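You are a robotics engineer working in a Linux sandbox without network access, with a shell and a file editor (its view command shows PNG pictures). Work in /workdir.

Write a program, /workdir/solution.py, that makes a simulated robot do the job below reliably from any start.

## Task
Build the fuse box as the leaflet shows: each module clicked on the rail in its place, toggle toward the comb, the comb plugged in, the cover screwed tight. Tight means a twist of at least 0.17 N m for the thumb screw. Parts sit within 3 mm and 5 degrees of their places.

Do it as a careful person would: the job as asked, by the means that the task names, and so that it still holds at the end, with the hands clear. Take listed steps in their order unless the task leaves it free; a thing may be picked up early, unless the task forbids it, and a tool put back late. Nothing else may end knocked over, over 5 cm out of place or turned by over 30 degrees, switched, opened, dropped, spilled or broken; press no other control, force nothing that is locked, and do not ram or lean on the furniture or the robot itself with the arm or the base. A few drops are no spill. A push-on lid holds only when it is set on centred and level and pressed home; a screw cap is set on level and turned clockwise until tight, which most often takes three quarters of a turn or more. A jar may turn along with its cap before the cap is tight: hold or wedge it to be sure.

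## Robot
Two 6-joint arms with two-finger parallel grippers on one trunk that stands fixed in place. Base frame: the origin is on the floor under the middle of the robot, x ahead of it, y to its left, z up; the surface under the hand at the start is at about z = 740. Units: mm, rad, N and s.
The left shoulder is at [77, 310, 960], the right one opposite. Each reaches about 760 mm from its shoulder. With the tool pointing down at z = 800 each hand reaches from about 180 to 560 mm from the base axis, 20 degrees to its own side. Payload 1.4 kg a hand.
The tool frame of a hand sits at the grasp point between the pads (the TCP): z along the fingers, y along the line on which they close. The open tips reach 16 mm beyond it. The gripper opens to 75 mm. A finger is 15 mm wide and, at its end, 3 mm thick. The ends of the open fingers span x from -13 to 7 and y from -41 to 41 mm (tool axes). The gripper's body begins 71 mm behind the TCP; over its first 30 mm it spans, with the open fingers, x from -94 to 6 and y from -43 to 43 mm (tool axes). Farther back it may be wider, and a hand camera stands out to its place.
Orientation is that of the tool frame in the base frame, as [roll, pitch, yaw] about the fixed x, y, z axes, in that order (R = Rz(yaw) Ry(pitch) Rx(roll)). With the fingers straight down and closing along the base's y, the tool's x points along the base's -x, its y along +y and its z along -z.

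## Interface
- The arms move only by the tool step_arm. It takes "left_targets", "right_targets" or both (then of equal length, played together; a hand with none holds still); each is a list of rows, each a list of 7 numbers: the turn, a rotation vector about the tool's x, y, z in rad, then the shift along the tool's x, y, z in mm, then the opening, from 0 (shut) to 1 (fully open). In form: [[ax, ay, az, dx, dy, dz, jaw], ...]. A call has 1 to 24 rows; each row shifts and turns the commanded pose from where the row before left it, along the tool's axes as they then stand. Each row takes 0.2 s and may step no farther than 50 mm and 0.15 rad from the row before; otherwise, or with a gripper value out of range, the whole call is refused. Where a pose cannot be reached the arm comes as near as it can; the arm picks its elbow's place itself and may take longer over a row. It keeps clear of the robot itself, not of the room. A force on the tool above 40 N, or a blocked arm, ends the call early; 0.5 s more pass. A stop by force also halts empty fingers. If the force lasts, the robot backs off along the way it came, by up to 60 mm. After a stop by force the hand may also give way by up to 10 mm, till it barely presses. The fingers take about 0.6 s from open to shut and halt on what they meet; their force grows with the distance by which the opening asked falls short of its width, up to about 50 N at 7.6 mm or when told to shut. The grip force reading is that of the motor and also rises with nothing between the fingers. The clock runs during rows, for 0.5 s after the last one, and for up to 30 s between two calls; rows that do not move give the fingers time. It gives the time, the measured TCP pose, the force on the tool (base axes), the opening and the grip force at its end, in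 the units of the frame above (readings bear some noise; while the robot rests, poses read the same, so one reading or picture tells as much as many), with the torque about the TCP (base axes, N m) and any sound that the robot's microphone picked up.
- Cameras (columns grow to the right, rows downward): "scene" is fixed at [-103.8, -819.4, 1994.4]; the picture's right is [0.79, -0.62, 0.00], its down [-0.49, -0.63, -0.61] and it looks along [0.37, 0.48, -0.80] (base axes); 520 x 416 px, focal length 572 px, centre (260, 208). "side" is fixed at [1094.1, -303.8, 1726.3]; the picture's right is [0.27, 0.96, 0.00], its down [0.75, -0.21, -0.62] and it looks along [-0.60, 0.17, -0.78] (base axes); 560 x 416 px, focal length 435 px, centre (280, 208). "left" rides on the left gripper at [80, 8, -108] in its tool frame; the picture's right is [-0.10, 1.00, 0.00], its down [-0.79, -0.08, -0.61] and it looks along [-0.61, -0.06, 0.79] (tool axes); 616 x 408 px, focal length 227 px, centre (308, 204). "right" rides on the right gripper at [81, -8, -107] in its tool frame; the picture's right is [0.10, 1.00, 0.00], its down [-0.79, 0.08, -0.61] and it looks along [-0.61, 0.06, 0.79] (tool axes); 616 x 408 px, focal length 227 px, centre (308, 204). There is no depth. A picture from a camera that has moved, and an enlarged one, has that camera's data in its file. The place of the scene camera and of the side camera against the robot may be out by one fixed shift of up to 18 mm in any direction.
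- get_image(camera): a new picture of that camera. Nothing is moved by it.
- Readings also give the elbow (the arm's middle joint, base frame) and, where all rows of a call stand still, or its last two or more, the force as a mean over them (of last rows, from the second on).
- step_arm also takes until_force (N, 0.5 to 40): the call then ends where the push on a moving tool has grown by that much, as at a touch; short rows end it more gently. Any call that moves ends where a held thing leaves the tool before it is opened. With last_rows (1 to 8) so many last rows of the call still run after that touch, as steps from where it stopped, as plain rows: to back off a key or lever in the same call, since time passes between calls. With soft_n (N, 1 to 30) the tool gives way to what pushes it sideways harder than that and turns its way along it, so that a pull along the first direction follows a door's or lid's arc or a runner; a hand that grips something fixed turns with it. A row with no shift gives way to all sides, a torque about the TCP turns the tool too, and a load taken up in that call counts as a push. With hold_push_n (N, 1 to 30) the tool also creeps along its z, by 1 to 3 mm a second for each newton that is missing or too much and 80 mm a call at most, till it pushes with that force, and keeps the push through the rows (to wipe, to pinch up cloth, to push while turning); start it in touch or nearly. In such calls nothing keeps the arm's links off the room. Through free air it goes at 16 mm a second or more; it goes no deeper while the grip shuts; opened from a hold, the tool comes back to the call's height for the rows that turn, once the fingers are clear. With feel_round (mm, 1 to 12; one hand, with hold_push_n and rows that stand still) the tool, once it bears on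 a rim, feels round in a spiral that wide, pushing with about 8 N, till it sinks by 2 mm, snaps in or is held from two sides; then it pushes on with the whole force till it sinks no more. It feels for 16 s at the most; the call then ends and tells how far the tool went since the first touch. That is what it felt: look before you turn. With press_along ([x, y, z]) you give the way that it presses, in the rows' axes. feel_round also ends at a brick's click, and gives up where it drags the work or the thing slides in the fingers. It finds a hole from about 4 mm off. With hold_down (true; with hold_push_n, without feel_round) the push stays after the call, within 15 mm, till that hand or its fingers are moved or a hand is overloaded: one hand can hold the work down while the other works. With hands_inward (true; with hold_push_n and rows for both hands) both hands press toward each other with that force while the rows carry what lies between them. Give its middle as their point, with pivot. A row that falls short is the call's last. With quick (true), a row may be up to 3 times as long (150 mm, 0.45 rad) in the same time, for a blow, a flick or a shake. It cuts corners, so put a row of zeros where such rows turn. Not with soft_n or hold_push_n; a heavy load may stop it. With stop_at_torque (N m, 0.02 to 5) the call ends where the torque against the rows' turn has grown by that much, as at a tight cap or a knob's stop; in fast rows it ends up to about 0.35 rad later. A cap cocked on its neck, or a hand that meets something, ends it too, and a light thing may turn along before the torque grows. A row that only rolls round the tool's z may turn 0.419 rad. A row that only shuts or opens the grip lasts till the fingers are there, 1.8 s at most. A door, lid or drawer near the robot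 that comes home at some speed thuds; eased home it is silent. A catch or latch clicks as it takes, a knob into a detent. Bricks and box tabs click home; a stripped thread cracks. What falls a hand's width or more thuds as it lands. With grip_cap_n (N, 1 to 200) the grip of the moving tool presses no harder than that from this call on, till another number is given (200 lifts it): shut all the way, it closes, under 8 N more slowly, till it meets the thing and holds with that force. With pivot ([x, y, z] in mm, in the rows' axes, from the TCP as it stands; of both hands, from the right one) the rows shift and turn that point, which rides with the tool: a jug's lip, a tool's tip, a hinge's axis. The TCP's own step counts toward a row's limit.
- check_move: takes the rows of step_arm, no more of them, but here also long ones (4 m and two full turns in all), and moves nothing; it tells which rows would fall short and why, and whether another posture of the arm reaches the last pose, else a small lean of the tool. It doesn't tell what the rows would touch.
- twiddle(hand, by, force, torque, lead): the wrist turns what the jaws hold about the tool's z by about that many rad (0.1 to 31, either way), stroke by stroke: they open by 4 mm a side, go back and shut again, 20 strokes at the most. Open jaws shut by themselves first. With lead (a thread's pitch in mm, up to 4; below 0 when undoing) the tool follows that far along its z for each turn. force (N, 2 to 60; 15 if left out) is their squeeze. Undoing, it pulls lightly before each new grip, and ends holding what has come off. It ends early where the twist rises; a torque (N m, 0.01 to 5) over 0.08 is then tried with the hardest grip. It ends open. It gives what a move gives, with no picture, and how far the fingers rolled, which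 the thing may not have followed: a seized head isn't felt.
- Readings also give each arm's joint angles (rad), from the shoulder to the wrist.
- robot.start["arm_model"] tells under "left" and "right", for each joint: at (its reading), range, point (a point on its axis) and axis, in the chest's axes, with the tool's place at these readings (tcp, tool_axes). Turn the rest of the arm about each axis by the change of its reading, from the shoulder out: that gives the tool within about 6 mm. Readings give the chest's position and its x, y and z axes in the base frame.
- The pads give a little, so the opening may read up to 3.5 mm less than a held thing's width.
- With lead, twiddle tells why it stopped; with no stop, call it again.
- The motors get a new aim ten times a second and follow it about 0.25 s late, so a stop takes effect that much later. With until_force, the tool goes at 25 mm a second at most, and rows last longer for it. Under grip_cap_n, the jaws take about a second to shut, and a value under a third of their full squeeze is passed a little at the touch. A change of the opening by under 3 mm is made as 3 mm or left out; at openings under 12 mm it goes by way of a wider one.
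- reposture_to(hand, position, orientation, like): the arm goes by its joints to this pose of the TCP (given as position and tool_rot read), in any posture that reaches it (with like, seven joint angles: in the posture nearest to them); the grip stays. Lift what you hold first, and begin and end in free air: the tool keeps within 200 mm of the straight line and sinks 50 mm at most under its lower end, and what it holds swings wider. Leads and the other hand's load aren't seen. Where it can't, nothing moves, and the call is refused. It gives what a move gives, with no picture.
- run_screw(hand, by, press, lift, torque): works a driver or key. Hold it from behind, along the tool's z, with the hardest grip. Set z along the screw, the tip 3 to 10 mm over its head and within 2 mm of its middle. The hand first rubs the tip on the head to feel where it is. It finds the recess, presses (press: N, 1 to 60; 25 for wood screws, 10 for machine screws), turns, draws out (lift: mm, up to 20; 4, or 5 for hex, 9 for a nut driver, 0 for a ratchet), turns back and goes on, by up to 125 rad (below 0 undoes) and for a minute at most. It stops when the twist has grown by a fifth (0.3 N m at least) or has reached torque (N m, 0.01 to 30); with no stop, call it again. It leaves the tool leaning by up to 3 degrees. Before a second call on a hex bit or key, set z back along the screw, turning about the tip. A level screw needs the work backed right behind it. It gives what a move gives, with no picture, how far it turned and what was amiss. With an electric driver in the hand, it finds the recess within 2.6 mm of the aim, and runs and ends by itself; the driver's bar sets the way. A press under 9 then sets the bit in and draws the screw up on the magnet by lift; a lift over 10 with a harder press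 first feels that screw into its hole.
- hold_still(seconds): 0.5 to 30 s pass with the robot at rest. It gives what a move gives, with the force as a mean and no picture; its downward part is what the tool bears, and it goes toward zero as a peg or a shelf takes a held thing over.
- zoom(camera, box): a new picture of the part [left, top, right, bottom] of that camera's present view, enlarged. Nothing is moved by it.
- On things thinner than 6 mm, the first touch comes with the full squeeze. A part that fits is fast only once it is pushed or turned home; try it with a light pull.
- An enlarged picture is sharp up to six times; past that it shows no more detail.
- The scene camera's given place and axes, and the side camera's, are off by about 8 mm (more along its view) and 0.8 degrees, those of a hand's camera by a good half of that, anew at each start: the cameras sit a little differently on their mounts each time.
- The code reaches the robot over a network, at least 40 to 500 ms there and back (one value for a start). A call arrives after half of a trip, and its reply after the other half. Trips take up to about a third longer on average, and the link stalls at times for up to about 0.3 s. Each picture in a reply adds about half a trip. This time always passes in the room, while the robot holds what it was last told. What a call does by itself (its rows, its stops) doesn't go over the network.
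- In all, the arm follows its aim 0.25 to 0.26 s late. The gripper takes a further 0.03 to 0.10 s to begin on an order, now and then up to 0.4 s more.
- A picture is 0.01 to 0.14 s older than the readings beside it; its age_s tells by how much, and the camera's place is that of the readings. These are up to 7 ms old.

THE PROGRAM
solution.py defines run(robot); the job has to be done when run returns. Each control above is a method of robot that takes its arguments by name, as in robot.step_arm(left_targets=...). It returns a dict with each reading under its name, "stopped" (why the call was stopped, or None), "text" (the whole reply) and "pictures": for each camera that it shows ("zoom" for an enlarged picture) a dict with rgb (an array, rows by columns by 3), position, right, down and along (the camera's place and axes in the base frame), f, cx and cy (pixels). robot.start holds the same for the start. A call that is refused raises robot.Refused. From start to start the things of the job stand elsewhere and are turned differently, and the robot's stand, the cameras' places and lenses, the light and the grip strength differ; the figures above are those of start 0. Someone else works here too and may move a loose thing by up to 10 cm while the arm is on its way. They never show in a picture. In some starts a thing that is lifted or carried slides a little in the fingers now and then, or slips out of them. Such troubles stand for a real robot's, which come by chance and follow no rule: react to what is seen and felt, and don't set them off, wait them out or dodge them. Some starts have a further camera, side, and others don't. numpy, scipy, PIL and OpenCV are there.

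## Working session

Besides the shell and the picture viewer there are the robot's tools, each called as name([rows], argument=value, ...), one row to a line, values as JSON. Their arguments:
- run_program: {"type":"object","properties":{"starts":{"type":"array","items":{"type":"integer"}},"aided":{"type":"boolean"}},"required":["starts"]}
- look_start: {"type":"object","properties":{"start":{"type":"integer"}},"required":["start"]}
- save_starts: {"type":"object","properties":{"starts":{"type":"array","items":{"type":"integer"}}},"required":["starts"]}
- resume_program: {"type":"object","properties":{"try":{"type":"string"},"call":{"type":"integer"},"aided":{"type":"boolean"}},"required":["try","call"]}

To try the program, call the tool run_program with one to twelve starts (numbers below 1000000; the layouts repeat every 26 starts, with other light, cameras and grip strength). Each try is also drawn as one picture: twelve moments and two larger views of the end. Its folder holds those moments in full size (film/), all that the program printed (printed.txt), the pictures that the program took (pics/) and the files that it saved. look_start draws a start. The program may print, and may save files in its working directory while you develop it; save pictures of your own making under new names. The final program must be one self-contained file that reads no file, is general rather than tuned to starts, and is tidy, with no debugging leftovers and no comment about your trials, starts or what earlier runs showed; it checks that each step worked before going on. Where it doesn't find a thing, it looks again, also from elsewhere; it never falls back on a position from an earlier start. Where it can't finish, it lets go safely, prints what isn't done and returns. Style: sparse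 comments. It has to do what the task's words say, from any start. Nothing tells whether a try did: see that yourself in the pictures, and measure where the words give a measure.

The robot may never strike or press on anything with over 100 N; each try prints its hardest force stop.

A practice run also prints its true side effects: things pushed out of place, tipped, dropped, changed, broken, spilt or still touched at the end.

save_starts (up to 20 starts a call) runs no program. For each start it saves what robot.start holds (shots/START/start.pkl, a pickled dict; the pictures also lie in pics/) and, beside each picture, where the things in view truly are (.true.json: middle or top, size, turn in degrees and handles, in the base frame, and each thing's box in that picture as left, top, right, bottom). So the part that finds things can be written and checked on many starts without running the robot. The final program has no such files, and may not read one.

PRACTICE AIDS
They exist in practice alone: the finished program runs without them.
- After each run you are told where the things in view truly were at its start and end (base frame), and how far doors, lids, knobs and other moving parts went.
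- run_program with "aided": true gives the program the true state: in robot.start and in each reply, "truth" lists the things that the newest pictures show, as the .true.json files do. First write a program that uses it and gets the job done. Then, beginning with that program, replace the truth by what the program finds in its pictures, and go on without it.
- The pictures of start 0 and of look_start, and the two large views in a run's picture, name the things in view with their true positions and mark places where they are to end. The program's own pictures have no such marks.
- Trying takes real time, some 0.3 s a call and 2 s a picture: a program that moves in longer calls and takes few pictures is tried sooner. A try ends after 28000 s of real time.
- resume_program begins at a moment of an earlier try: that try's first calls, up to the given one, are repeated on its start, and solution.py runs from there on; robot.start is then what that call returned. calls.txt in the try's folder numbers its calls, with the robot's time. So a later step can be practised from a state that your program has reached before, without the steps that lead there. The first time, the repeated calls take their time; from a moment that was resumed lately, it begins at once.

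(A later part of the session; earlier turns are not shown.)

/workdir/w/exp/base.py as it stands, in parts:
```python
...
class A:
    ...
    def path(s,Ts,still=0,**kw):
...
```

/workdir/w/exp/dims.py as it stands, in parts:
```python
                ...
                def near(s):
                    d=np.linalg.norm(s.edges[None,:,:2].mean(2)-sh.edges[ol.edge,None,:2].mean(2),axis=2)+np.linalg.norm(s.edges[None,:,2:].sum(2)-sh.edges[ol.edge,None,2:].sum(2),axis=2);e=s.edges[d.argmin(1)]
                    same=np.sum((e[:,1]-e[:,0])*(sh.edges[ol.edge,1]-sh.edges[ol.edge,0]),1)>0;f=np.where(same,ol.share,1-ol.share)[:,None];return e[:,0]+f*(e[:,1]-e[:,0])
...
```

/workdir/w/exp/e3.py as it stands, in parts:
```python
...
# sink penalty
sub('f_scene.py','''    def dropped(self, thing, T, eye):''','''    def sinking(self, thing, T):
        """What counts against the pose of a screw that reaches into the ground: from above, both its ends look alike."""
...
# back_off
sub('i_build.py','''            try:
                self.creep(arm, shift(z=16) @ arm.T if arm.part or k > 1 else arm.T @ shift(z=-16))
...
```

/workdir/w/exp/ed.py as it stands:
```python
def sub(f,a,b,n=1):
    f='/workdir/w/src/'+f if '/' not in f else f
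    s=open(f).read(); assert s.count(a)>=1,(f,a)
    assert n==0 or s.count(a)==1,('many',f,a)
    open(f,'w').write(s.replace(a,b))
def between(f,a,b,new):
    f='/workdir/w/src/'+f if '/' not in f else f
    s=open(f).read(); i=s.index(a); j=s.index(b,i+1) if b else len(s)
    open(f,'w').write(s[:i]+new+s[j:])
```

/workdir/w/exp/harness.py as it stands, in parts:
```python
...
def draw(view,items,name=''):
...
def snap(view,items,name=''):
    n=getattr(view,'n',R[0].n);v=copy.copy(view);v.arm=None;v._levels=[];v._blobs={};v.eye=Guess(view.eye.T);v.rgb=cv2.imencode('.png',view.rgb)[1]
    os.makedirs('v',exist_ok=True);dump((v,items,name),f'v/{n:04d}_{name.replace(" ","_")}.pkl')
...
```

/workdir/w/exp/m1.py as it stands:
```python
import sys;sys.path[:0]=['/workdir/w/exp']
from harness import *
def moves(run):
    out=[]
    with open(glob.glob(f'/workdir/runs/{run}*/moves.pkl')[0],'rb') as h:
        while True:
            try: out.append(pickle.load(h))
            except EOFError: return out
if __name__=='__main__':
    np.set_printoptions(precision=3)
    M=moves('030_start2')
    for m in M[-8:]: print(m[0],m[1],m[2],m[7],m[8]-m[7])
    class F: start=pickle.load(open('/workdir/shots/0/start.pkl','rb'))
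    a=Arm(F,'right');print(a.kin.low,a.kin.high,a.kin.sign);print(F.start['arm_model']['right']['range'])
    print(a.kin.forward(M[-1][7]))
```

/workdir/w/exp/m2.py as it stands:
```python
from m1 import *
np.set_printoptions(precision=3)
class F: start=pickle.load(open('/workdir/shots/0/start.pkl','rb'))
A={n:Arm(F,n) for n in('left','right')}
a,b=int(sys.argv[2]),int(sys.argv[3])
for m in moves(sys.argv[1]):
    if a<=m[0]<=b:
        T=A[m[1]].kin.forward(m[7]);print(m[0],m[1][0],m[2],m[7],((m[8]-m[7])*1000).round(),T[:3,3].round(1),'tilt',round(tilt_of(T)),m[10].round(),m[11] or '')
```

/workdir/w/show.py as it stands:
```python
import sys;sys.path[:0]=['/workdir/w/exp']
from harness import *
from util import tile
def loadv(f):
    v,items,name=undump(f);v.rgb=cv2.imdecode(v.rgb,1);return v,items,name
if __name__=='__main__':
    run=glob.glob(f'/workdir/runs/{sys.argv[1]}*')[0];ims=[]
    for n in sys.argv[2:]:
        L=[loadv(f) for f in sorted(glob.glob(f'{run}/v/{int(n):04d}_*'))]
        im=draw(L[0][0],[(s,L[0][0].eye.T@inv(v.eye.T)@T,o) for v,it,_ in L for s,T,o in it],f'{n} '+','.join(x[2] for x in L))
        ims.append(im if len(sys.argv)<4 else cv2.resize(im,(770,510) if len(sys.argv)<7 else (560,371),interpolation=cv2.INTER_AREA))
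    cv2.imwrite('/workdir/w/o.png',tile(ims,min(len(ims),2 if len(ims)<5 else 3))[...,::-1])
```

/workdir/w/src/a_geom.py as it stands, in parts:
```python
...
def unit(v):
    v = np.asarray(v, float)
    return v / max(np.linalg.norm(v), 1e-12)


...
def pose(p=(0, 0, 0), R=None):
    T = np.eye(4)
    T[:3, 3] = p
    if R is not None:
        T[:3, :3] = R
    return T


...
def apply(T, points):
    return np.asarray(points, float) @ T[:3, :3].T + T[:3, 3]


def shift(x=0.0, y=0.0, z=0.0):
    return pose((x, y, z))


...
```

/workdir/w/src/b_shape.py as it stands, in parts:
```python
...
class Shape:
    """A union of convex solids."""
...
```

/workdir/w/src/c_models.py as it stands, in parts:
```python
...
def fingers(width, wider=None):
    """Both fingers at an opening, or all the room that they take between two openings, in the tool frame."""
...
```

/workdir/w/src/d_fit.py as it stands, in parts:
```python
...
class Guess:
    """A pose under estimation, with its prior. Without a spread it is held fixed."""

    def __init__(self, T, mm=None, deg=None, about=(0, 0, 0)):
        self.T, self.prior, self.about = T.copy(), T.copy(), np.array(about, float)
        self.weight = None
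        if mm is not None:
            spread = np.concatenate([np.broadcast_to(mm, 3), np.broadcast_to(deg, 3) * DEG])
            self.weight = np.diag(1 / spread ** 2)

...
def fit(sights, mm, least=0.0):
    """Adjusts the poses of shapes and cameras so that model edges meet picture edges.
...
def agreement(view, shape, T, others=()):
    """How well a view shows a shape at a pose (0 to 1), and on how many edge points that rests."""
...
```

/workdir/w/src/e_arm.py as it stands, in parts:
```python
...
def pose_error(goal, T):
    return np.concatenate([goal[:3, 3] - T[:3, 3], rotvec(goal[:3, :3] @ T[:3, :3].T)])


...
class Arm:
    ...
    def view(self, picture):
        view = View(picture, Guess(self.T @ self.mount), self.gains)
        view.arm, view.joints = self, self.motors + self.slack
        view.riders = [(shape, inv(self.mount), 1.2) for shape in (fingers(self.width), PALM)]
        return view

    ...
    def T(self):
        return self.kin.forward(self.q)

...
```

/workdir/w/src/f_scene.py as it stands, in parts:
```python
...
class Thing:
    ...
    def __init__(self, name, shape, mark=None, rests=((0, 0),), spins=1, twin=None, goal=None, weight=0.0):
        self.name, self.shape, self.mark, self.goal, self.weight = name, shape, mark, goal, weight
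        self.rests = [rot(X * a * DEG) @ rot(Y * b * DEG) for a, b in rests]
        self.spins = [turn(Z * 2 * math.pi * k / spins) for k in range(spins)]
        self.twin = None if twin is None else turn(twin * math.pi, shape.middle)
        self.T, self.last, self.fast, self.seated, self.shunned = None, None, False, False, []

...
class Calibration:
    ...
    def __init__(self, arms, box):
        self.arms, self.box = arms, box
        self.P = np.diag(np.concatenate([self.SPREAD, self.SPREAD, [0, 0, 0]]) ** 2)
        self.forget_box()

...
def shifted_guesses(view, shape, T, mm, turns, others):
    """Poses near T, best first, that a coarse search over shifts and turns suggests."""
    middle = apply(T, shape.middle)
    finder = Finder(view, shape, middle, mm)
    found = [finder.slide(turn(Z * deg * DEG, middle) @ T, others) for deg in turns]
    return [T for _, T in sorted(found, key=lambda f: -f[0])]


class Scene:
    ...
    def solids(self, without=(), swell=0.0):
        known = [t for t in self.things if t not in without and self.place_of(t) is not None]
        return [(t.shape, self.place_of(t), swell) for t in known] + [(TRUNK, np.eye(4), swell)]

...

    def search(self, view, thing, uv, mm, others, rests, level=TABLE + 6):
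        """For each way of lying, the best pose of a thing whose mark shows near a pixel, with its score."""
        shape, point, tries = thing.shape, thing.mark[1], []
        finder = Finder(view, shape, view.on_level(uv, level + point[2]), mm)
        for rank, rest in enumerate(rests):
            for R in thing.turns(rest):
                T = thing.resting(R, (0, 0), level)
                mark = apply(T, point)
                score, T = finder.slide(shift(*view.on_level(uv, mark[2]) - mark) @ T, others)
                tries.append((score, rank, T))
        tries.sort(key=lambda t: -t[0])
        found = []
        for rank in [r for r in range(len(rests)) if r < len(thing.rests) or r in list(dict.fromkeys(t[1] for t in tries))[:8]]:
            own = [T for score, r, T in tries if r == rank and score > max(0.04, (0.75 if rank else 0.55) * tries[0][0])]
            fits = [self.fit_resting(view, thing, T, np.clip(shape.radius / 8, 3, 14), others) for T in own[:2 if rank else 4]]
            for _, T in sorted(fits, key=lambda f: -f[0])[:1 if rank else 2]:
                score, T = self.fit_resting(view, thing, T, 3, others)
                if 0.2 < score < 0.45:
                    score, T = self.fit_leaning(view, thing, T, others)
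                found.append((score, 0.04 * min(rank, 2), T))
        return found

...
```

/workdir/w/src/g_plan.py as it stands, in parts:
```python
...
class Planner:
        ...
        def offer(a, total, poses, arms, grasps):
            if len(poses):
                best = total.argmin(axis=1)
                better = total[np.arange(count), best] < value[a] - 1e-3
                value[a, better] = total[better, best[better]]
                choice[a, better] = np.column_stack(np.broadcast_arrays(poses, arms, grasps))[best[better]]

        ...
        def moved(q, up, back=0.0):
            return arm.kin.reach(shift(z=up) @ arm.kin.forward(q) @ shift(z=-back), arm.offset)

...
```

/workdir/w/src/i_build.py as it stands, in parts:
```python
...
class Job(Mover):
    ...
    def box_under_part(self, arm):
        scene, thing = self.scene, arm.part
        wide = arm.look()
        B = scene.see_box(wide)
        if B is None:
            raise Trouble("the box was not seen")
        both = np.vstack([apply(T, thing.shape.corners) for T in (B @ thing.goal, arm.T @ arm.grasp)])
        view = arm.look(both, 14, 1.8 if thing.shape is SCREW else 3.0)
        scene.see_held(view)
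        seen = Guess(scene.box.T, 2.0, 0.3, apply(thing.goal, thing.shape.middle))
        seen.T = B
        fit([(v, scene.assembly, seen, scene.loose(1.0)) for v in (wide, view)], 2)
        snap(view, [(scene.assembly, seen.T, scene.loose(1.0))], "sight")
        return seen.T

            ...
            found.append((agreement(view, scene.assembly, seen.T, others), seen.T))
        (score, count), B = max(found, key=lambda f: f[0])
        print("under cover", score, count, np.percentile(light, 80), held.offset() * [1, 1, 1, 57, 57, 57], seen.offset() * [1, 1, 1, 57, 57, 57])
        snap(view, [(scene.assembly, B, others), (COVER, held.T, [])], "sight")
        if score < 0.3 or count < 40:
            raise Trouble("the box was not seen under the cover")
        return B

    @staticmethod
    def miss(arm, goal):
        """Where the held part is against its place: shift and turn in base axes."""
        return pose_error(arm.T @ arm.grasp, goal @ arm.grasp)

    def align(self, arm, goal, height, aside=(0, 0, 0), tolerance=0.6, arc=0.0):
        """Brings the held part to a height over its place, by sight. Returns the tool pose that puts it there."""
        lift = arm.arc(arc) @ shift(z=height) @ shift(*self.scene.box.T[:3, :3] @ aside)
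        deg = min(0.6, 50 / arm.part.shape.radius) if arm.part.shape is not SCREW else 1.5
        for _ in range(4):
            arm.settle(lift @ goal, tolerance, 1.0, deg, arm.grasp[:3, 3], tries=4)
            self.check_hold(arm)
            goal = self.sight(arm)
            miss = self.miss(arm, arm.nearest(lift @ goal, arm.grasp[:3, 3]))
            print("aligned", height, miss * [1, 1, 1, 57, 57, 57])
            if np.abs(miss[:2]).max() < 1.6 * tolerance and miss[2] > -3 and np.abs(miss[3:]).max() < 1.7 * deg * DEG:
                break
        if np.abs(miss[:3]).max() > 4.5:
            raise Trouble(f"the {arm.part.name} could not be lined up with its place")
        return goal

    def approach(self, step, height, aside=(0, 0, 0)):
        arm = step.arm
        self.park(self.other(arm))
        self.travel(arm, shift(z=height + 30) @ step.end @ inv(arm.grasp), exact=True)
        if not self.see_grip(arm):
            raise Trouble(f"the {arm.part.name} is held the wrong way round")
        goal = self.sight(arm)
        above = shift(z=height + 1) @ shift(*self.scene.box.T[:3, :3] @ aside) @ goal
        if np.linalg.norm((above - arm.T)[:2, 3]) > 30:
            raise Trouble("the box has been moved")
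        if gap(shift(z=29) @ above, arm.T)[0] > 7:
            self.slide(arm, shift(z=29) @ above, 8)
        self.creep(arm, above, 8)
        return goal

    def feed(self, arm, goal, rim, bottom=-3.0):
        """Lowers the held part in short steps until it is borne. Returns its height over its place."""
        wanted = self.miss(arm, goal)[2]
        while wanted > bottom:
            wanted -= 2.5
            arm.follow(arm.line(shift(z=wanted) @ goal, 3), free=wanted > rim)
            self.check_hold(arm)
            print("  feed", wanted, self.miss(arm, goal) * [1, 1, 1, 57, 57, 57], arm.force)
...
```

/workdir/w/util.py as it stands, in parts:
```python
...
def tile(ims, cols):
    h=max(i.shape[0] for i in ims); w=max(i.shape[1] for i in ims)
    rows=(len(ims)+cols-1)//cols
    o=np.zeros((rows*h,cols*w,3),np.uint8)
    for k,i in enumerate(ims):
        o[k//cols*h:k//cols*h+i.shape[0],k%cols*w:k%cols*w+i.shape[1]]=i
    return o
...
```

```bash
cd /workdir/w/exp; cat > t32.py <<'E'
import sys;sys.path[:0]=['/workdir/w']
from show import *
import glob
ims=[]
for run in sys.argv[1:]:
  L=sorted(glob.glob(f'/workdir/runs/{run}/v/*offered*'))
  for fa,fb in zip(L[::2],L[1::2]):
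    view,((offer,E,palm),),_=loadv(fa);back,((tips,TT,near),),_=loadv(fb)
    shape=near[0][0];n=len(shape.solids)
    A=np.vstack([s.corners for s in shape.solids]);B=np.vstack([s.corners for s in offer.solids[:n]])
    R_=Rotation.align_vectors(B-B.mean(0),A-A.mean(0))[0].as_matrix();M=pose(B.mean(0)-R_@A.mean(0),R_);P0=E@M
    palm=[(PALM,E@back.riders[0][1],2.)]
    holder=Shape(offer.solids[n:]);taker=[(tips,TT,1.),(PALM,TT,2.)]
    def sc(P,E_):
        back.eye.T=E_
        return (agreement(view,shape,P,palm+[(holder,E_,1.)])[0],agreement(back,shape,P,taker)[0],
               agreement(view,holder,E_,palm+[(shape,P,1.)])[0],agreement(back,tips,TT,[(shape,P,1.),taker[1]])[0])
    res=[(sc(P0,E),P0,E)]
    t=time.time()
    ray=unit(apply(P0,shape.middle)-E[:3,3])
    for d in (0,-7,7,-14):
        eye=back.eye=Guess(E,5,2,apply(M,shape.middle));part=Guess(P0,6,4,shape.middle);part.T=shift(*d*ray)@P0
        for reach in (6,2):
            fit([(view,holder,eye,palm+[(shape,part.T,1.)]),(back,tips,Guess(TT),[(shape,part.T,1.),taker[1]]),
                 (view,shape,part,palm+[(holder,eye.T,1.)]),(back,shape,part,taker)],reach)
        res.append((sc(part.T,eye.T),part.T,eye.T))
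    k=int(np.argmax([np.dot(r[0],(1,.6,.5,.5)) for r in res]));b=res[k]
    if len(sys.argv)<3 or n==9 or b[0][0]<.35: print(run[9:],fa.split('/')[-1][:4],n,k,np.round(np.array([res[0][0],b[0]]).ravel()*100).astype(int),pose_error(b[1]@shift(*shape.middle),P0@shift(*shape.middle))*[1,1,1,57,57,57],round(time.time()-t,1))
    if run.endswith('12') and fa.split('/')[-1][:4] in('0874','0893','0915','0947','0970','0912'): ims.append(cv2.resize(draw(view,[(shape,b[1],[])],fa[-16:]),(560,371),interpolation=cv2.INTER_AREA))
if ims: cv2.imwrite('/workdir/w/o.png',tile(ims,3)[...,::-1])
E
python t32.py 043_start12 043_start21 043_start16 043_start17
```

```text
12 0298 8 4 [20 48 25 55 21 50 26 55] [-0.1 -0.2  0.   0.3  0.4 -0.4] 0.4
12 0301 8 3 [20 35 30 52 20 37 31 52] [-0.  -0.1  0.1  0.4  0.4 -0.5] 0.5
12 0874 9 4 [14 43 20 20 55 43 35 22] [-3.6 -3.8  2.3 -3.9 -1.5 -4.3] 0.4
12 0893 9 2 [11 66 34 24 37 50 38 26] [-0.3 -4.2  0.8  5.3 -3.2 -2.5] 0.4
12 0912 9 4 [ 3 54 34 46 50 35 31 49] [-4.3 -8.5  5.  -2.9 -1.4 -2.1] 0.4
12 0915 9 4 [ 2 53 33 29 43 31 34 26] [-4.3 -8.7  4.9 -1.5 -0.8 -2.3] 0.5
12 0947 9 1 [21 42 26 19 39 47 49 30] [-3.6 -3.8  1.2 -4.3  1.7 -5.2] 0.5
12 0967 9 2 [ 3 54 28 49 53 37 32 50] [-3.2 -9.1  6.  -4.8 -3.2 -4.1] 0.4
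12 0970 9 4 [ 2 53 35 30 45 34 40 28] [-4.4 -9.4  6.  -4.3 -2.1 -3.4] 0.4
12 0999 9 2 [36 44 12 10 45 44 15 16] [-0.7 -0.6 -0.8 -0.1  1.7 -1.3] 0.4
12 1002 9 2 [44 45  7  7 44 36 21 15] [-0.1  2.1  1.2  1.9 -0.1 -1. ] 0.5
12 1023 9 1 [40 40 18 43 41 47 22 42] [-0.  -0.5  0.3  0.1  0.1  0.1] 0.4
12 1026 9 3 [28 39 22 32 39 44 20 29] [ 0.3 -1.3  0.3  0.9 -0.5  0.4] 0.5
21 0808 9 2 [43 37 39 54 48 35 30 56] [-0.  -0.1  0.4 -1.  -0.2 -0.2] 0.4
21 0811 9 1 [43 37 38 42 55 32 32 47] [ 1.1 -0.6 -0.6 -1.  -0.2 -0.1] 0.4
21 0842 9 3 [42 34 37 52 47 34 31 58] [ 0.  -0.2  0.3 -0.8  0.  -0.1] 0.4
21 0845 9 1 [40 36 37 37 43 31 32 50] [ 1.1 -1.  -1.  -0.2  0.4  0. ] 0.4
16 0951 9 2 [45 58 40 44 45 59 39 46] [-0.1  0.3  0.2  0.5 -0.4  0.1] 0.4
16 0954 9 1 [43 60 36 50 45 56 38 52] [-0.1  0.5  0.5  0.7 -0.2 -0.4] 0.5
16 0977 9 3 [63 41 44 41 65 46 44 41] [-0.1 -0.2  0.1  0.1  0.1  0.2] 0.4
16 0980 9 3 [58 40 47 33 65 44 42 33] [ 0.2 -0.7  0.3  0.3 -0.2  0.5] 0.5
17 1033 9 1 [46 43 51 56 48 41 48 60] [-0.1 -0.2  0.1 -0.2 -0.1  0.2] 0.4
17 1036 9 1 [45 41 47 56 50 39 45 59] [-0.1  0.   0.  -1.5 -0.3 -0.2] 0.5
17 1338 3 3 [24 53 48 49 34 49 48 50] [-0.8 -1.4 -0.2 -0.3 -0.2  0.6] 0.3
```

```bash
cd /workdir/w/exp; python - <<'E'
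from ed import *
between('f_scene.py','''    @staticmethod
    def see_offered(''','''    def search(''','''    @staticmethod
    def see_offered(view, back, T, mm):
        """Fits a part that one hand holds out to the other, together with each hand's fingers in the other's view.
        Returns the score and the part's pose."""
        taker, giver, shape = view.arm, back.arm, back.arm.part.shape
        M, hand, tips = inv(giver.mount) @ giver.grasp, inv(giver.mount), fingers(taker.width)
        holder = Shape([s.moved(hand) for s in fingers(giver.width).solids])
        offer = Shape([s.moved(M) for s in shape.solids] + holder.solids)

        def sights(eye, part=None):
            back.eye, own, other = eye, [(PALM, eye.T @ hand, 2.0)], [(PALM, taker.T, 2.0)]
            held = [(shape, part.T if part else eye.T @ M, 1.0)]
            if part is None:
                return [(view, offer, eye, own), (back, tips, Guess(taker.T), held + other)]
            return [(view, shape, part, own + [(holder, eye.T, 1.0)]), (back, tips, Guess(taker.T), held + other),
                    (view, holder, eye, held + own), (back, shape, part, other + [(tips, taker.T, 1.0)])]

        def attempt(reaches, *guesses):
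            for reach in reaches:
                fit(sights(*guesses), reach)
            scores = [agreement(v, s, guess.T, others)[0] for v, s, guess, others in sights(*guesses)]
            return scores[0] + 0.5 * sum(scores[1:]), scores, [guess.T for guess in guesses]

        expected, about = T @ inv(M), apply(M, shape.middle)
        starts = [expected] + (shifted_guesses(view, offer, expected, mm, (0,), []) if mm > 6 else [])
        rigid = max((attempt((min(mm, 8), 3), Guess(expected, 5, 2, about, start)) for start in starts), key=lambda f: f[0])[2][0]
        found = [attempt((6, 2), Guess(rigid, 5, 2, about), Guess(rigid @ M, 6, 4, shape.middle, rigid @ shift(*depth * unit(about)) @ M))
                 for depth in (0, -7, 7, -14)]
        _, scores, (back.eye.T, seen) = max(found, key=lambda f: f[0])
        giver.grasp = giver.mount @ inv(back.eye.T) @ seen
        snap(view, [(shape, seen, []), (holder, back.eye.T, [])], "offered")
        snap(back, [(tips, taker.T, []), (shape, seen, [])], "offered")
        print("offered", *scores, pose_error(seen, T) * [1, 1, 1, 57, 57, 57], pose_error(seen, back.eye.T @ M) * [1, 1, 1, 57, 57, 57])
        return max(scores[0], min(scores[1:])), seen

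''')
sub('d_fit.py','''    def __init__(self, T, mm=None, deg=None, about=(0, 0, 0)):
        self.T, self.prior, self.about = T.copy(), T.copy(), np.array(about, float)''','''    def __init__(self, T, mm=None, deg=None, about=(0, 0, 0), start=None):
        self.T, self.prior, self.about = (T if start is None else start).copy(), T.copy(), np.array(about, float)''')
sub('i_build.py','''        seen = Guess(scene.box.T, 2.0, 0.3, apply(thing.goal, thing.shape.middle))
        seen.T = B
''','''        seen = Guess(scene.box.T, 2.0, 0.3, apply(thing.goal, thing.shape.middle), B)
''')
E
python m2.py 043_start21 810 826 | cut -c1-200; cd ..; python show.py 043_start21 811 812 
```

```text
810 l follow [-0.984 -0.309  0.83  -1.433  0.14  -1.714] [  8.  13. -28. -17.  -5.  -2.] [ 319.8   28.8 1003.8] tilt 53 [-4.  5. -2.] 
813 l follow [-1.003 -0.285  0.786 -1.409  0.174 -1.703] [-10.  11. -15.  10.  15.  11.] [ 321.7   22.8 1011. ] tilt 53 [-1.  6. -3.] 
814 l trim [-1.003 -0.298  0.785 -1.405  0.171 -1.705] [ -1. -22.  -1.  19. -13.  -0.] [ 321.1   23.6 1015.2] tilt 53 [ 2. -2. -2.] 
815 l trim [-1.004 -0.298  0.785 -1.403  0.171 -1.704] [  1.  -2.  -2.  26. -17.  -3.] [ 320.6   23.5 1014.7] tilt 53 [ 2. -0.  0.] 
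816 l trim [-1.003 -0.298  0.785 -1.391  0.159 -1.705] [-1. -3. -1. 20. -9. -1.] [ 318.9   23.6 1012. ] tilt 52 [-0. -0. -1.] 
817 l trim [-0.993 -0.298  0.785 -1.391  0.159 -1.717] [  9.  -2.  -2.   3.   1. -11.] [ 321.8   25.9 1012.3] tilt 52 [-2. -1. -1.] 
818 l follow [-0.981 -0.244  0.785 -1.425  0.159 -1.716] [  6.  15.  -2. -37.  -1.  -2.] [328.8  22.9 999.5] tilt 51 [-5.  4.  2.] 
819 l follow [-0.98  -0.204  0.786 -1.478  0.167 -1.716] [ 11.  23.  -4. -44. -23.  -3.] [334.7  16.9 994.6] tilt 52 [-5.  3.  2.] 
820 l trim [-0.975 -0.206  0.786 -1.478  0.155 -1.716] [ 15.  -0.  -1. -48. -33. -20.] [335.   16.7 994.7] tilt 52 [-4.  1.  1.] 
821 l trim [-0.972 -0.205  0.785 -1.48   0.149 -1.718] [ 15.  -2.  -1. -51. -38. -24.] [335.5  16.4 994.9] tilt 52 [-4. -0.  2.] 
822 l trim [-0.973 -0.206  0.786 -1.48   0.146 -1.719] [  5.  -1.  -2. -51. -33. -27.] [335.   15.9 994.9] tilt 52 [-3.  2. -0.] 
823 l grip [-0.972 -0.206  0.786 -1.504  0.137 -1.73 ] [  4.  -1.  -2. -26. -24. -15.] [336.4  12.  999.4] tilt 53 [-2.  1.  1.] 
824 l grip [-0.971 -0.206  0.785 -1.506  0.118 -1.731] [  3.  -1.  -2. -25.  -5. -14.] [334.7   9.4 999.1] tilt 53 [-1. -0.  0.] 
825 l follow [-1.011 -0.405  0.799 -1.339  0.141 -1.711] [-8. -7. 19. 17. 12. 10.] [ 306.1   32.8 1032.3] tilt 55 [ 4. -4.  2.] 
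```

View /workdir/w/o.png

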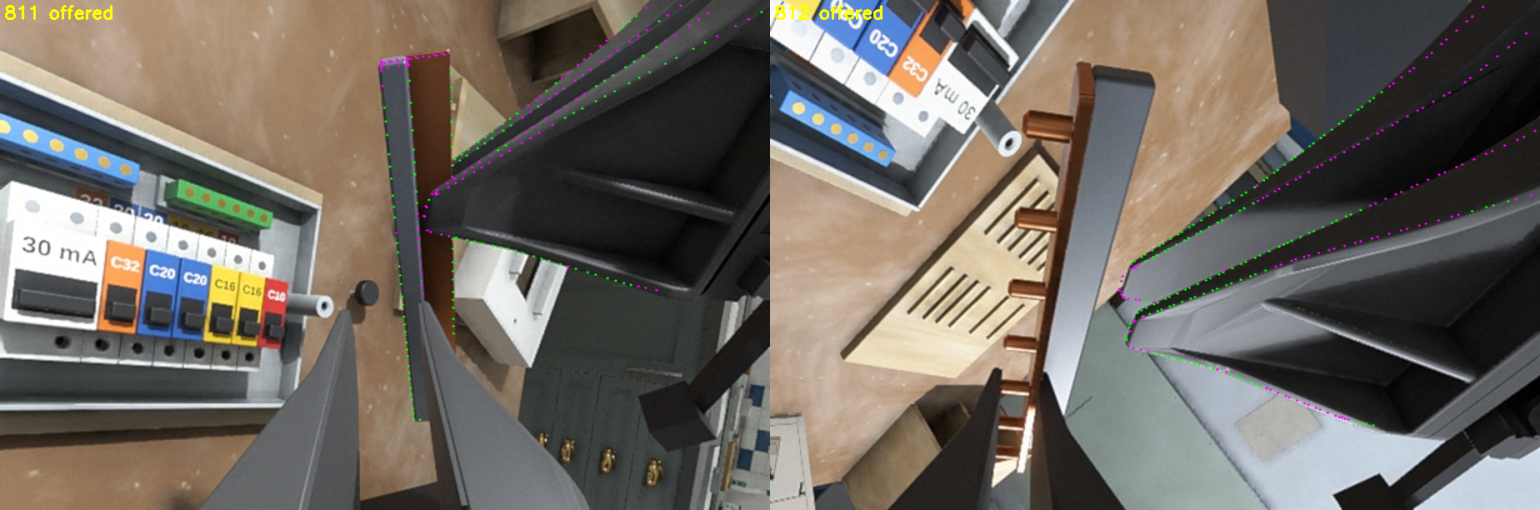

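```bash
cd /workdir/runs; f(){ echo "--- $1"; sed -n "/^\[$2\]/,/^\[$3\]/p" $1/log.txt | grep -v -E "STATE trouble|reversal" | cut -c1-125 | head -${4:-22}; }; grep -n "inspect .* bar" 043_start1[04]/log.txt | cut -c5-120; f 043_start10 94[0-9] 99[0-9] 16; f 043_start14 96[0-4] 99[0-9] 14;  f 043_start14 58[0-9] 60[0-9] 12; f 043_start17 53[3-9] 55[0-9] 12; f 043_start17 91[0-9] 93[0-9] 10; f 043_start12 7[67][0-9] 78[0-9] 14
```

```text
start10/log.txt:91:[188] inspect blue bar 0.53 [ 0.4 -0.5 -0.5  0.1  0.2  0. ]
start10/log.txt:123:[242] inspect green bar 0.67 [0.1 0.2 0.1 1.3 0.5 0.1]
start10/log.txt:521:[945] inspect green bar 0.56 [ 0.7  0.  -2.1 -0.5  2.2 -0.2]
start10/log.txt:523:[948] inspect blue bar 0.57 [ 1.2 -2.7 -4.7 -2.  -2.2 -0.1]
start10/log.txt:551:[1003] inspect blue bar 0.58 [-0.3 -0.  -1.2  0.1  0.5  0.1]
start10/log.txt:556:[1009] inspect green bar 0.53 [ 0.9 -0.  -2.2 -0.3  2.2 -0.2]
start14/log.txt:113:[280] inspect blue bar 0.52 [-0.1 -0.2 -0.8  0.  -0.2 -0.1]
start14/log.txt:138:[323] inspect green bar 0.67 [ 0.1 -0.   0.2  0.4  0.1  0.1]
start14/log.txt:520:[958] inspect green bar 0.59 [ 0.8 -0.1 -2.2  0.2  1.9 -0. ]
start14/log.txt:522:[964] inspect blue bar 0.55 [ 0.6 -1.3 -3.3 -1.2 -1.7 -0.2]
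start14/log.txt:547:[1010] inspect blue bar 0.56 [ 0.3 -0.4 -1.2  0.   0.1  0.1]
start14/log.txt:552:[1019] inspect green bar 0.62 [ 0.8 -0.1 -2.   0.2  1.8 -0. ]
--- 043_start10
[941] box left 0.49 off [-0.7  0.2  0. ] [ 0.5  4.8 -0.2] surprise 0.5
[942] inspect comb 0.44 [ 0.7 -0.1 -1.4 -0.6  1.2  0.2]
[942] == STATE comb t 1373.6 cpu 133.07 wall 1801.41
[944] box left 0.47 off [-0.4 -0.8 -0.8] [-5.9  2.1 -2.3] surprise 0.7
[945] inspect green bar 0.56 [ 0.7  0.  -2.1 -0.5  2.2 -0.2]
[947] box left 0.42 off [ 0.9  0.1 -1. ] [-1.7 -2.3  3.2] surprise 0.7
[948] inspect blue bar 0.57 [ 1.2 -2.7 -4.7 -2.  -2.2 -0.1]
[948] TROUBLE Trying again: the blue bar does not sit in its place.
[954] box left 0.42 off [ 0.8 -0.4 -0.5] [-4.2  3.5  0.8] surprise 0.6
[954] chain blue bar ['left 11.9 fit']
[957] track blue bar 0.54 [-1.6  2.5  3.9] z 760.4
[959] track blue bar 0.54 [-0.3  0.1  0. ] z 760.5
[965] at grasp [-0.4  0.7 -0.4 -0.2  0.1 -0.6]
[966] closed blue bar 11.2 of 11.9
[969] held blue bar 0.33 0.6 [ 0.1 -0.1 -1.1  0.4 -0.1  0.6]
[969] chain blue bar ['left 11.9 fit']
--- 043_start14
[963] box left 0.47 off [ 1.8  1.1 -2. ] [ 0.4 -3.2  2.5] surprise 1.2
[964] inspect blue bar 0.55 [ 0.6 -1.3 -3.3 -1.2 -1.7 -0.2]
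[964] TROUBLE Trying again: the blue bar does not sit in its place.
[970] box left 0.47 off [ 1.2 -0.6 -0.6] [-3.9  7.3  0.8] surprise 1.0
[970] chain blue bar ['left 11.9 fit']
[973] track blue bar 0.57 [-1.9  0.6 -2.9] z 759.8
[975] track blue bar 0.57 [-0.1  0.3  0.7] z 760.4
[979] at grasp [ 0.  -0.5 -0.1  0.1  0.1  0.1]
[980] closed blue bar 11.2 of 11.9
[983] held blue bar 0.52 0.62 [ 0.3  0.1  0.1 -0.3 -0.1  0. ]
[983] chain blue bar ['left 11.9 fit']
[986] held blue bar 0.61 0.64 [0. 0. 0. 0. 0. 0.]
[987] box left 0.45 off [-0.1  0.6 -1.6] [ 4.6 -6.5 -1.9] surprise 0.9
[988] held blue bar 0.6 0.63 [0. 0. 0. 0. 0. 0.]
--- 043_start14
[580] box left 0.5 off [-0.2 -0.5  0.1] [-1.   0.8 -0.1] surprise 0.2
[581] held blue breaker 0.38 0.41 [0. 0. 0. 0. 0. 0.]
[581] aligned 6.5 [-0.2  0.4  0.3  1.3  1.6 -0.5]
[582]   dip [0. 0. 0.] [-0.1  0.3  7.1  1.2  1.6 -0.5] [-0.7  1.6  2.4]
[583]   feed 4.6 [-0.6 -0.4  5.6 -0.  -0.1 -0.3] [ 7.  -5.5 -1.9]
[584]   feed 2.1 [-0.7 -0.5  2.7 -0.  -0.1 -0.1] [-3.2  1.8  1.6]
[585]   feed -0.4 [-0.6 -0.5  1.5 -0.1 -0.1 -0.1] [ 0.2 -2.2  3.2]
[586]   feed -2.9 [-0.5 -0.7  1.3 -0.1 -0.2 -0.1] [ 1.6 -2.8  6.2]
[587]   feed -5.4 [-0.4 -0.7  0.9 -0.1 -0.2 -0.1] [ 0.5 -1.9  7.6]
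[588]   press 8 [-1.1 -0.4 -1.  -0.1 -0.  -0.1] [-0.6 -1.5 15.3]
[589]   press 13 [-2.2 -0.1 -3.1 -0.2  0.2 -0.1] [-0.1 -2.3 22.5]
[590]   press 18 [-4.1  1.5 -5.4  0.1  0.5 -0.1] [-0.8 -0.9 27.2]
--- 043_start17
[533]   feed 1.97 [-0.9 -0.7  3.  -0.3  0.3  0. ] [-0.1 -1.4  2.6]
[534]   feed -0.53 [-0.7 -0.9  1.9 -0.3  0.2  0. ] [ 1.8 -2.9  3.6]
[535]   feed -3.03 [-0.5 -0.8  1.2 -0.3  0.2  0. ] [ 1.3 -2.   5.7]
[536]   press 8 [-0.8 -0.4 -1.  -0.3  0.2  0. ] [ 0.3 -1.7 13. ]
[537]   press 13 [-1.5 -1.1 -2.  -0.4  0.4  0. ] [ 1.3 -2.5 18.3]
[538]   press 18 [-3.   0.2 -4.  -0.2  0.7  0.1] [ 0.3 -1.4 23. ]
[539]   press 22 [-4.4  1.3 -6.2 -0.   1.   0.1] [-1.1  0.5 27.3]
[540]   press 26 [-5.7  2.2 -9.7  0.3  1.3  0.1] [ 0.2 -1.1 30.1]
[541] heard: snap
[541] STOP left stopped in row 3 (left hand): the arm was blocked; the commanded pose is now the measured one
[542]   press 30 [-0.9 -0.2 -1.  -0.2  0.3  0. ] [1.  0.2 0.8]
[548] box left 0.55 off [-0.8  0.   0.7] [1.  3.6 0.3] surprise 0.6
--- 043_start17
[910] held red breaker 0.57 0.61 [0. 0. 0. 0. 0. 0.]
[916] box left 0.55 off [ 0.4  0.5 -0.5] [ 6.7  0.7 -2.6] surprise 0.7
[917] held red breaker 0.55 0.58 [0. 0. 0. 0. 0. 0.]
[917] aligned 83 [ 1.4 -0.3  0.6  0.1  0.1  0.2]
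[919] blocked [  3.   -5.1 -16.8] [-3.8  6.8  8.5]
[920] TROUBLE Trying again: something was in the way.
[932] box right 0.49 off [ 1.5  0.4 -0.9] [-0.8  0.4 -3.4] surprise 0.8
--- 043_start12
[764] box left 0.52 off [-0.6 -0.2 -1. ] [-1.   2.4  2. ] surprise 0.5
[765] held red breaker 0.49 0.53 [0. 0. 0. 0. 0. 0.]
[765] aligned 6.5 [ 1.3  1.6  1.5  1.1  0.4 -0.5]
[770] box left 0.53 off [-0.4 -0.6 -0.9] [-1.6  1.1  1.1] surprise 0.5
[771] held red breaker 0.47 0.51 [0. 0. 0. 0. 0. 0.]
[771] aligned 6.5 [-0.3  1.4  1.9  1.   0.7  0.2]
[776] box left 0.53 off [-0.6 -1.3  0.4] [-5.4  1.6  1.1] surprise 0.6
[777] held red breaker 0.46 0.49 [0. 0. 0. 0. 0. 0.]
[777] aligned 6.5 [-0.4  1.7 -4.6  1.4  0.8  0.5]
[777] TROUBLE Trying again: the red breaker could not be lined up with its place.
[791] box right 0.48 off [ 4.2 -1.1  0.8] [-1.2  0.7  1.1] surprise 1.5
[791] chain red breaker ['left 44.8 fit']
[797] held red breaker 0.49 0.57 [-1.3 -0.1  0.3  0.2 -1.3  0. ]
[798] box left 0.56 off [ 2.1  0.3 -0.3] [-1.1 -1.8  2.7] surprise 0.8
```

```bash
cd /workdir/runs; f(){ echo "--- $1"; sed -n "/^\[$2\]/,/^\[$3\]/p" $1/log.txt | grep -v -E "STATE trouble|reversal|box (left|right)" | cut -c1-125 | head -${4:-22}; }; grep -c "knob width" 043_*/log.txt | grep -v ":0"; f 043_start20 12[0-9][0-9] 138[0-9] 56; f 043_start16 13[89][0-9] 141[0-9] 8; f 043_start14 128[0-9] 131[0-9] 12
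```

```text
043_start20/log.txt:9
--- 043_start20
[1204] stroke 0 [0.11, 0.13] 8.0 [-0.7  0.4 -0.4] 23.9
[1212] stroke 1 [0.12, 0.12] 11.0 [-0.7  0.2  1.5] 23.9
[1219] stroke 2 [0.1, 0.14] 12.0 [-0.7 -0.  -1.4] 24.2
[1225] stroke 3 [0.13, 0.1] 12.0 [-0.4 -0.7 -0.4] 24.2
[1234] stroke 4 [0.14, 0.09] 12.0 [-0.6 -0.6  0.7] 24.2
[1241] stroke 5 [0.1, 0.09] 12.0 [-0.7  0.5 -2.1] 24.2
[1250] stroke 6 [0.12, 0.13] 11.0 [ 0.1 -0.6  0.6] 24.2
[1258] knob width 0.0
[1259] knob width 0.0
[1259] stroke 7 [None, None] 12.0 [8.  5.9 9.4] 0.0
[1267] knob width 0.0
[1268] knob width 0.0
[1268] stroke 8 [None, None] 12.0 [7.9 5.7 9.1] 0.0
[1275] knob width 0.0
[1276] knob width 0.0
[1276] stroke 9 [None, None] 12.0 [7.5 6.4 8.9] 0.0
[1284] knob width 0.0
[1285] knob width 0.0
[1285] stroke 10 [None, None] 12.0 [7.9 6.2 9. ] 0.0
[1290] inspect thumb screw 0.6 [-0.3  0.1  1.8 -1.2 -0.6 -0. ]
[1290] TROUBLE Trying again: the thumb screw would not get tight.
[1300] inspect thumb screw 0.69 [-0.1  0.2  1.2 -1.2  2.   0.2]
[1311] stroke 0 [0.12, 0.1] 7.0 [-0.1  0.1 -1.4] 23.9
[1321] stroke 1 [0.1, 0.12] 10.0 [ 1.  -1.3  0.4] 24.2
[1331] stroke 2 [0.18, 0.19] 10.0 [ 1.2 -1.1  1.9] 23.9
[1337] knob width 0.0
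[1337]   firm None [ 7.1 -0.3  8.2]
[1345] STOP right stopped in row 20 (right hand): the held thing left the tool; the commanded pose is now the measured one
[1347] TROUBLE Trying again: the arm was stopped.
[1359] inspect thumb screw 0.68 [-0.1  0.2  0.1 -1.7  1.6 -0.2]
[1371] stroke 0 [0.26, 0.28] 6.0 [-0.2 -0.2 -1.1] 23.9
[1376]   firm 37.0 [0.1 0.3 0.4]
--- 043_start16
[1388] stroke 8 [0.11, 0.12] 13.0 [-1.9  2.5 -0.7] 23.8
[1396] stroke 9 [0.07, 0.09] 13.0 [-2.   2.6 -0.5] 23.8
[1405] STOP right stopped in row 9 (right hand): the held thing left the tool; the commanded pose is now the measured one
[1407] TROUBLE Trying again: the arm was stopped.
--- 043_start14
[1284] track thumb screw 0.31 [-3.2  0.5 -0.2] z 739.9
[1286] track thumb screw 0.32 [-0.5 -0.2 -1.4] z 738.5
[1289] at grasp [-0.5 -0.2 -1.  -0.  -0.  -0. ]
[1290] STOP right stopped in row 1 (right hand): the held thing left the tool; the commanded pose is now the measured one
[1292] closed thumb screw 0.0 of 24.4
[1294] TROUBLE Trying again: the fingers missed the thumb screw.
[1302] chain thumb screw ['right 24.4 fit']
[1307] track thumb screw 0.17 [ 1.2  4.7 -0.5] z 739.5
[1315] detect thumb screw 0.23 (array([ 281.2, -472.7,  750.7]), array([-0.,  1.,  0.]))
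```

```bash
cd /workdir/w/exp; python m2.py 043_start20 1246 1269 | cut -c1-200; python m2.py 043_start16 1394 1407 | cut -c1-200; cat m2.py
```

```text
1246 r trim [ 0.746  0.402  0.262 -0.603 -0.006  1.721] [ 14. -69.  74. -74.  -5. -47.] [343.6 -98.3 859.3] tilt 4 [ 6.  4. -1.] 
1247 r trim [ 0.751  0.397  0.27  -0.607 -0.005  1.716] [ 12. -67.  68. -75.  -4. -45.] [341.5 -97.6 858.9] tilt 3 [ 8.  5. -1.] 
1248 r grip [ 0.751  0.393  0.274 -0.611 -0.005  1.711] [ 12. -62.  63. -71.  -4. -40.] [341.1 -98.  859.4] tilt 3 [ 6.  4. -0.] 
1249 r follow [ 0.529  0.513  0.105 -0.588 -0.012 -0.674] [ -6. -80.  83. -83. -18. -50.] [ 342.7 -105.1  857.5] tilt 2 [7. 4. 1.] 
1250 r follow [ 0.488  0.369  0.315 -0.651 -0.02  -1.666] [ -7. -77.  80. -86. -10. -55.] [ 340.7 -104.9  856.9] tilt 2 [5. 4. 0.] 
1251 r grip [ 0.489  0.37   0.315 -0.648 -0.017 -1.67 ] [ -8. -78.  80. -88. -13. -52.] [ 339.7 -104.6  856.5] tilt 2 [-1.  0.  0.] 
1253 r follow [ 0.742  0.386  0.274 -0.602  0.021  1.752] [  22.  -88.  103. -124.  -23.  -56.] [339.9 -96.7 860.5] tilt 4 [ 6.  3. -1.] 
1254 r trim [ 0.737  0.387  0.241 -0.573  0.018  1.766] [  11.  -61.  101. -112.  -33.  -86.] [344.9 -95.4 868. ] tilt 3 [-1.  0.  1.] 
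1255 r trim [ 0.736  0.387  0.216 -0.55   0.018  1.773] [   6.  -54.  114. -121.  -43.  -91.] [347.2 -93.6 873.6] tilt 3 [1. 2. 2.] 
1256 r grip [ 0.733  0.388  0.222 -0.548  0.014  1.765] [   9.  -54.  109. -123.  -39.  -83.] [346.4 -96.7 872.5] tilt 4 [-0.  1.  2.] 
1258 r follow [ 0.537  0.53   0.047 -0.529  0.009 -0.65 ] [ -13.  -97.  140. -142.  -52.  -74.] [341.9 -99.2 866.3] tilt 3 [5. 5. 4.] 
1259 r follow [ 0.487  0.391  0.248 -0.611 -0.005 -1.635] [  -5.  -99.  147. -126.  -38.  -87.] [348.4 -98.3 865.7] tilt 2 [5. 4. 3.] 
1260 r grip [ 0.488  0.391  0.246 -0.609 -0.    -1.639] [  -7.  -99.  149. -128.  -43.  -83.] [347.8 -97.1 866.2] tilt 2 [-0.  1.  0.] 
1262 r follow [ 0.744  0.386  0.27  -0.6   -0.019  1.747] [  23.  -89.  107. -126.  -24.  -54.] [ 344.6 -100.6  863. ] tilt 3 [5. 5. 0.] 
1263 r trim [ 0.745  0.387  0.25  -0.578  0.015  1.766] [  22.  -60.   92. -107.  -17.  -91.] [342.3 -94.7 865.8] tilt 4 [-0. -2.  0.] 
1264 r trim [ 0.739  0.387  0.225 -0.553  0.012  1.773] [  14.  -55.  108. -121.  -42.  -93.] [345.8 -95.  871.7] tilt 3 [1. 2. 2.] 
1265 r grip [ 0.738  0.388  0.229 -0.553  0.011  1.769] [  14.  -56.  105. -121.  -41.  -88.] [344.9 -96.3 870.8] tilt 4 [1. 2. 2.] 
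1267 r follow [ 0.537  0.529  0.047 -0.534  0.005 -0.65 ] [ -12.  -96.  140. -137.  -49.  -74.] [343.2 -98.9 866.2] tilt 2 [4. 4. 3.] 
1268 r follow [ 0.488  0.393  0.246 -0.609 -0.009 -1.631] [  -5. -101.  149. -128.  -34.  -91.] [348.3 -98.5 865.4] tilt 2 [5. 4. 3.] 
1269 r grip [ 0.488  0.392  0.246 -0.608 -0.002 -1.636] [  -5. -101.  149. -129.  -41.  -86.] [347.7 -97.6 865.7] tilt 2 [-0.  0. -0.] 
1394 r grip [ 0.796  0.443  0.204 -0.653  0.014  1.698] [  4. -44.  13.  -6.  -2. -17.] [349.5 -62.9 857.8] tilt 1 [ 1.  0. -2.] 
1395 r follow [ 0.59   0.574  0.009 -0.58   0.011 -0.686] [ -9. -60.  50. -44. -17. -32.] [347.8 -71.4 857.1] tilt 1 [ 8.  6. -0.] 
1396 r follow [ 0.563  0.422  0.242 -0.67   0.012 -1.686] [ 11. -55.  43. -35.  -5. -38.] [343.5 -66.6 857.2] tilt 1 [6. 3. 1.] 
1397 r grip [ 0.565  0.414  0.243 -0.675  0.01  -1.712] [  9. -47.  43. -29.  -4. -12.] [345.8 -64.8 859.8] tilt 1 [ 7.  2. -1.] 
1399 r follow [ 0.798  0.436  0.193 -0.65   0.012  1.698] [ 12. -50.  56. -37.  -5.  22.] [351.7 -60.  862.9] tilt 1 [ 7.  6. -0.] 
1400 r trim [ 0.797  0.471  0.185 -0.625  0.012  1.703] [  3.  -3.  20. -10.  -3.  -5.] [347.5 -65.  852.4] tilt 2 [-6. -6. -1.] 
1401 r trim [ 0.794  0.468  0.171 -0.625  0.012  1.717] [  4. -56.  25. -15.  -3.   8.] [351.9 -61.7 856.7] tilt 1 [-0. -1. -4.] 
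1402 r trim [ 0.794  0.47   0.165 -0.599  0.012  1.698] [  2. -18.  18. -12.  -3. -21.] [348.6 -65.6 857.6] tilt 2 [-4. -4. -3.] 
1403 r grip [ 0.793  0.47   0.161 -0.602  0.013  1.695] [  3. -18.  22.  -9.  -4. -19.] [350.  -64.3 858.5] tilt 2 [-3. -3. -1.] 
1404 r follow [ 0.585  0.567  0.009 -0.601 -0.    -0.679] [ -3. -53.  50. -31.   9. -41.] [354.6 -71.7 858.5] tilt 1 [ 7.  4. -0.] 
1406 r follow [ 0.539  0.433  0.213 -0.642 -0.049 -1.545] [ 0. -1.  0. -1.  2. -0.] [350.8 -83.9 857.8] tilt 3 [ 0.  1. -0.] stopped in row 9 (right hand): the held thing left the tool; the commanded 
1407 r grip [ 0.539  0.433  0.213 -0.642 -0.049 -1.545] [ 0. -1.  1. -2.  2. -0.] [350.7 -84.  857.7] tilt 3 [-0. -1. -0.] 
from m1 import *
np.set_printoptions(precision=3)
class F: start=pickle.load(open('/workdir/shots/0/start.pkl','rb'))
A={n:Arm(F,n) for n in('left','right')}
a,b=int(sys.argv[2]),int(sys.argv[3])
for m in moves(sys.argv[1]):
    if a<=m[0]<=b:
        T=A[m[1]].kin.forward(m[7]);print(m[0],m[1][0],m[2],m[7],((m[8]-m[7])*1000).round(),T[:3,3].round(1),'tilt',round(tilt_of(T)),m[10].round(),m[11] or '')
```

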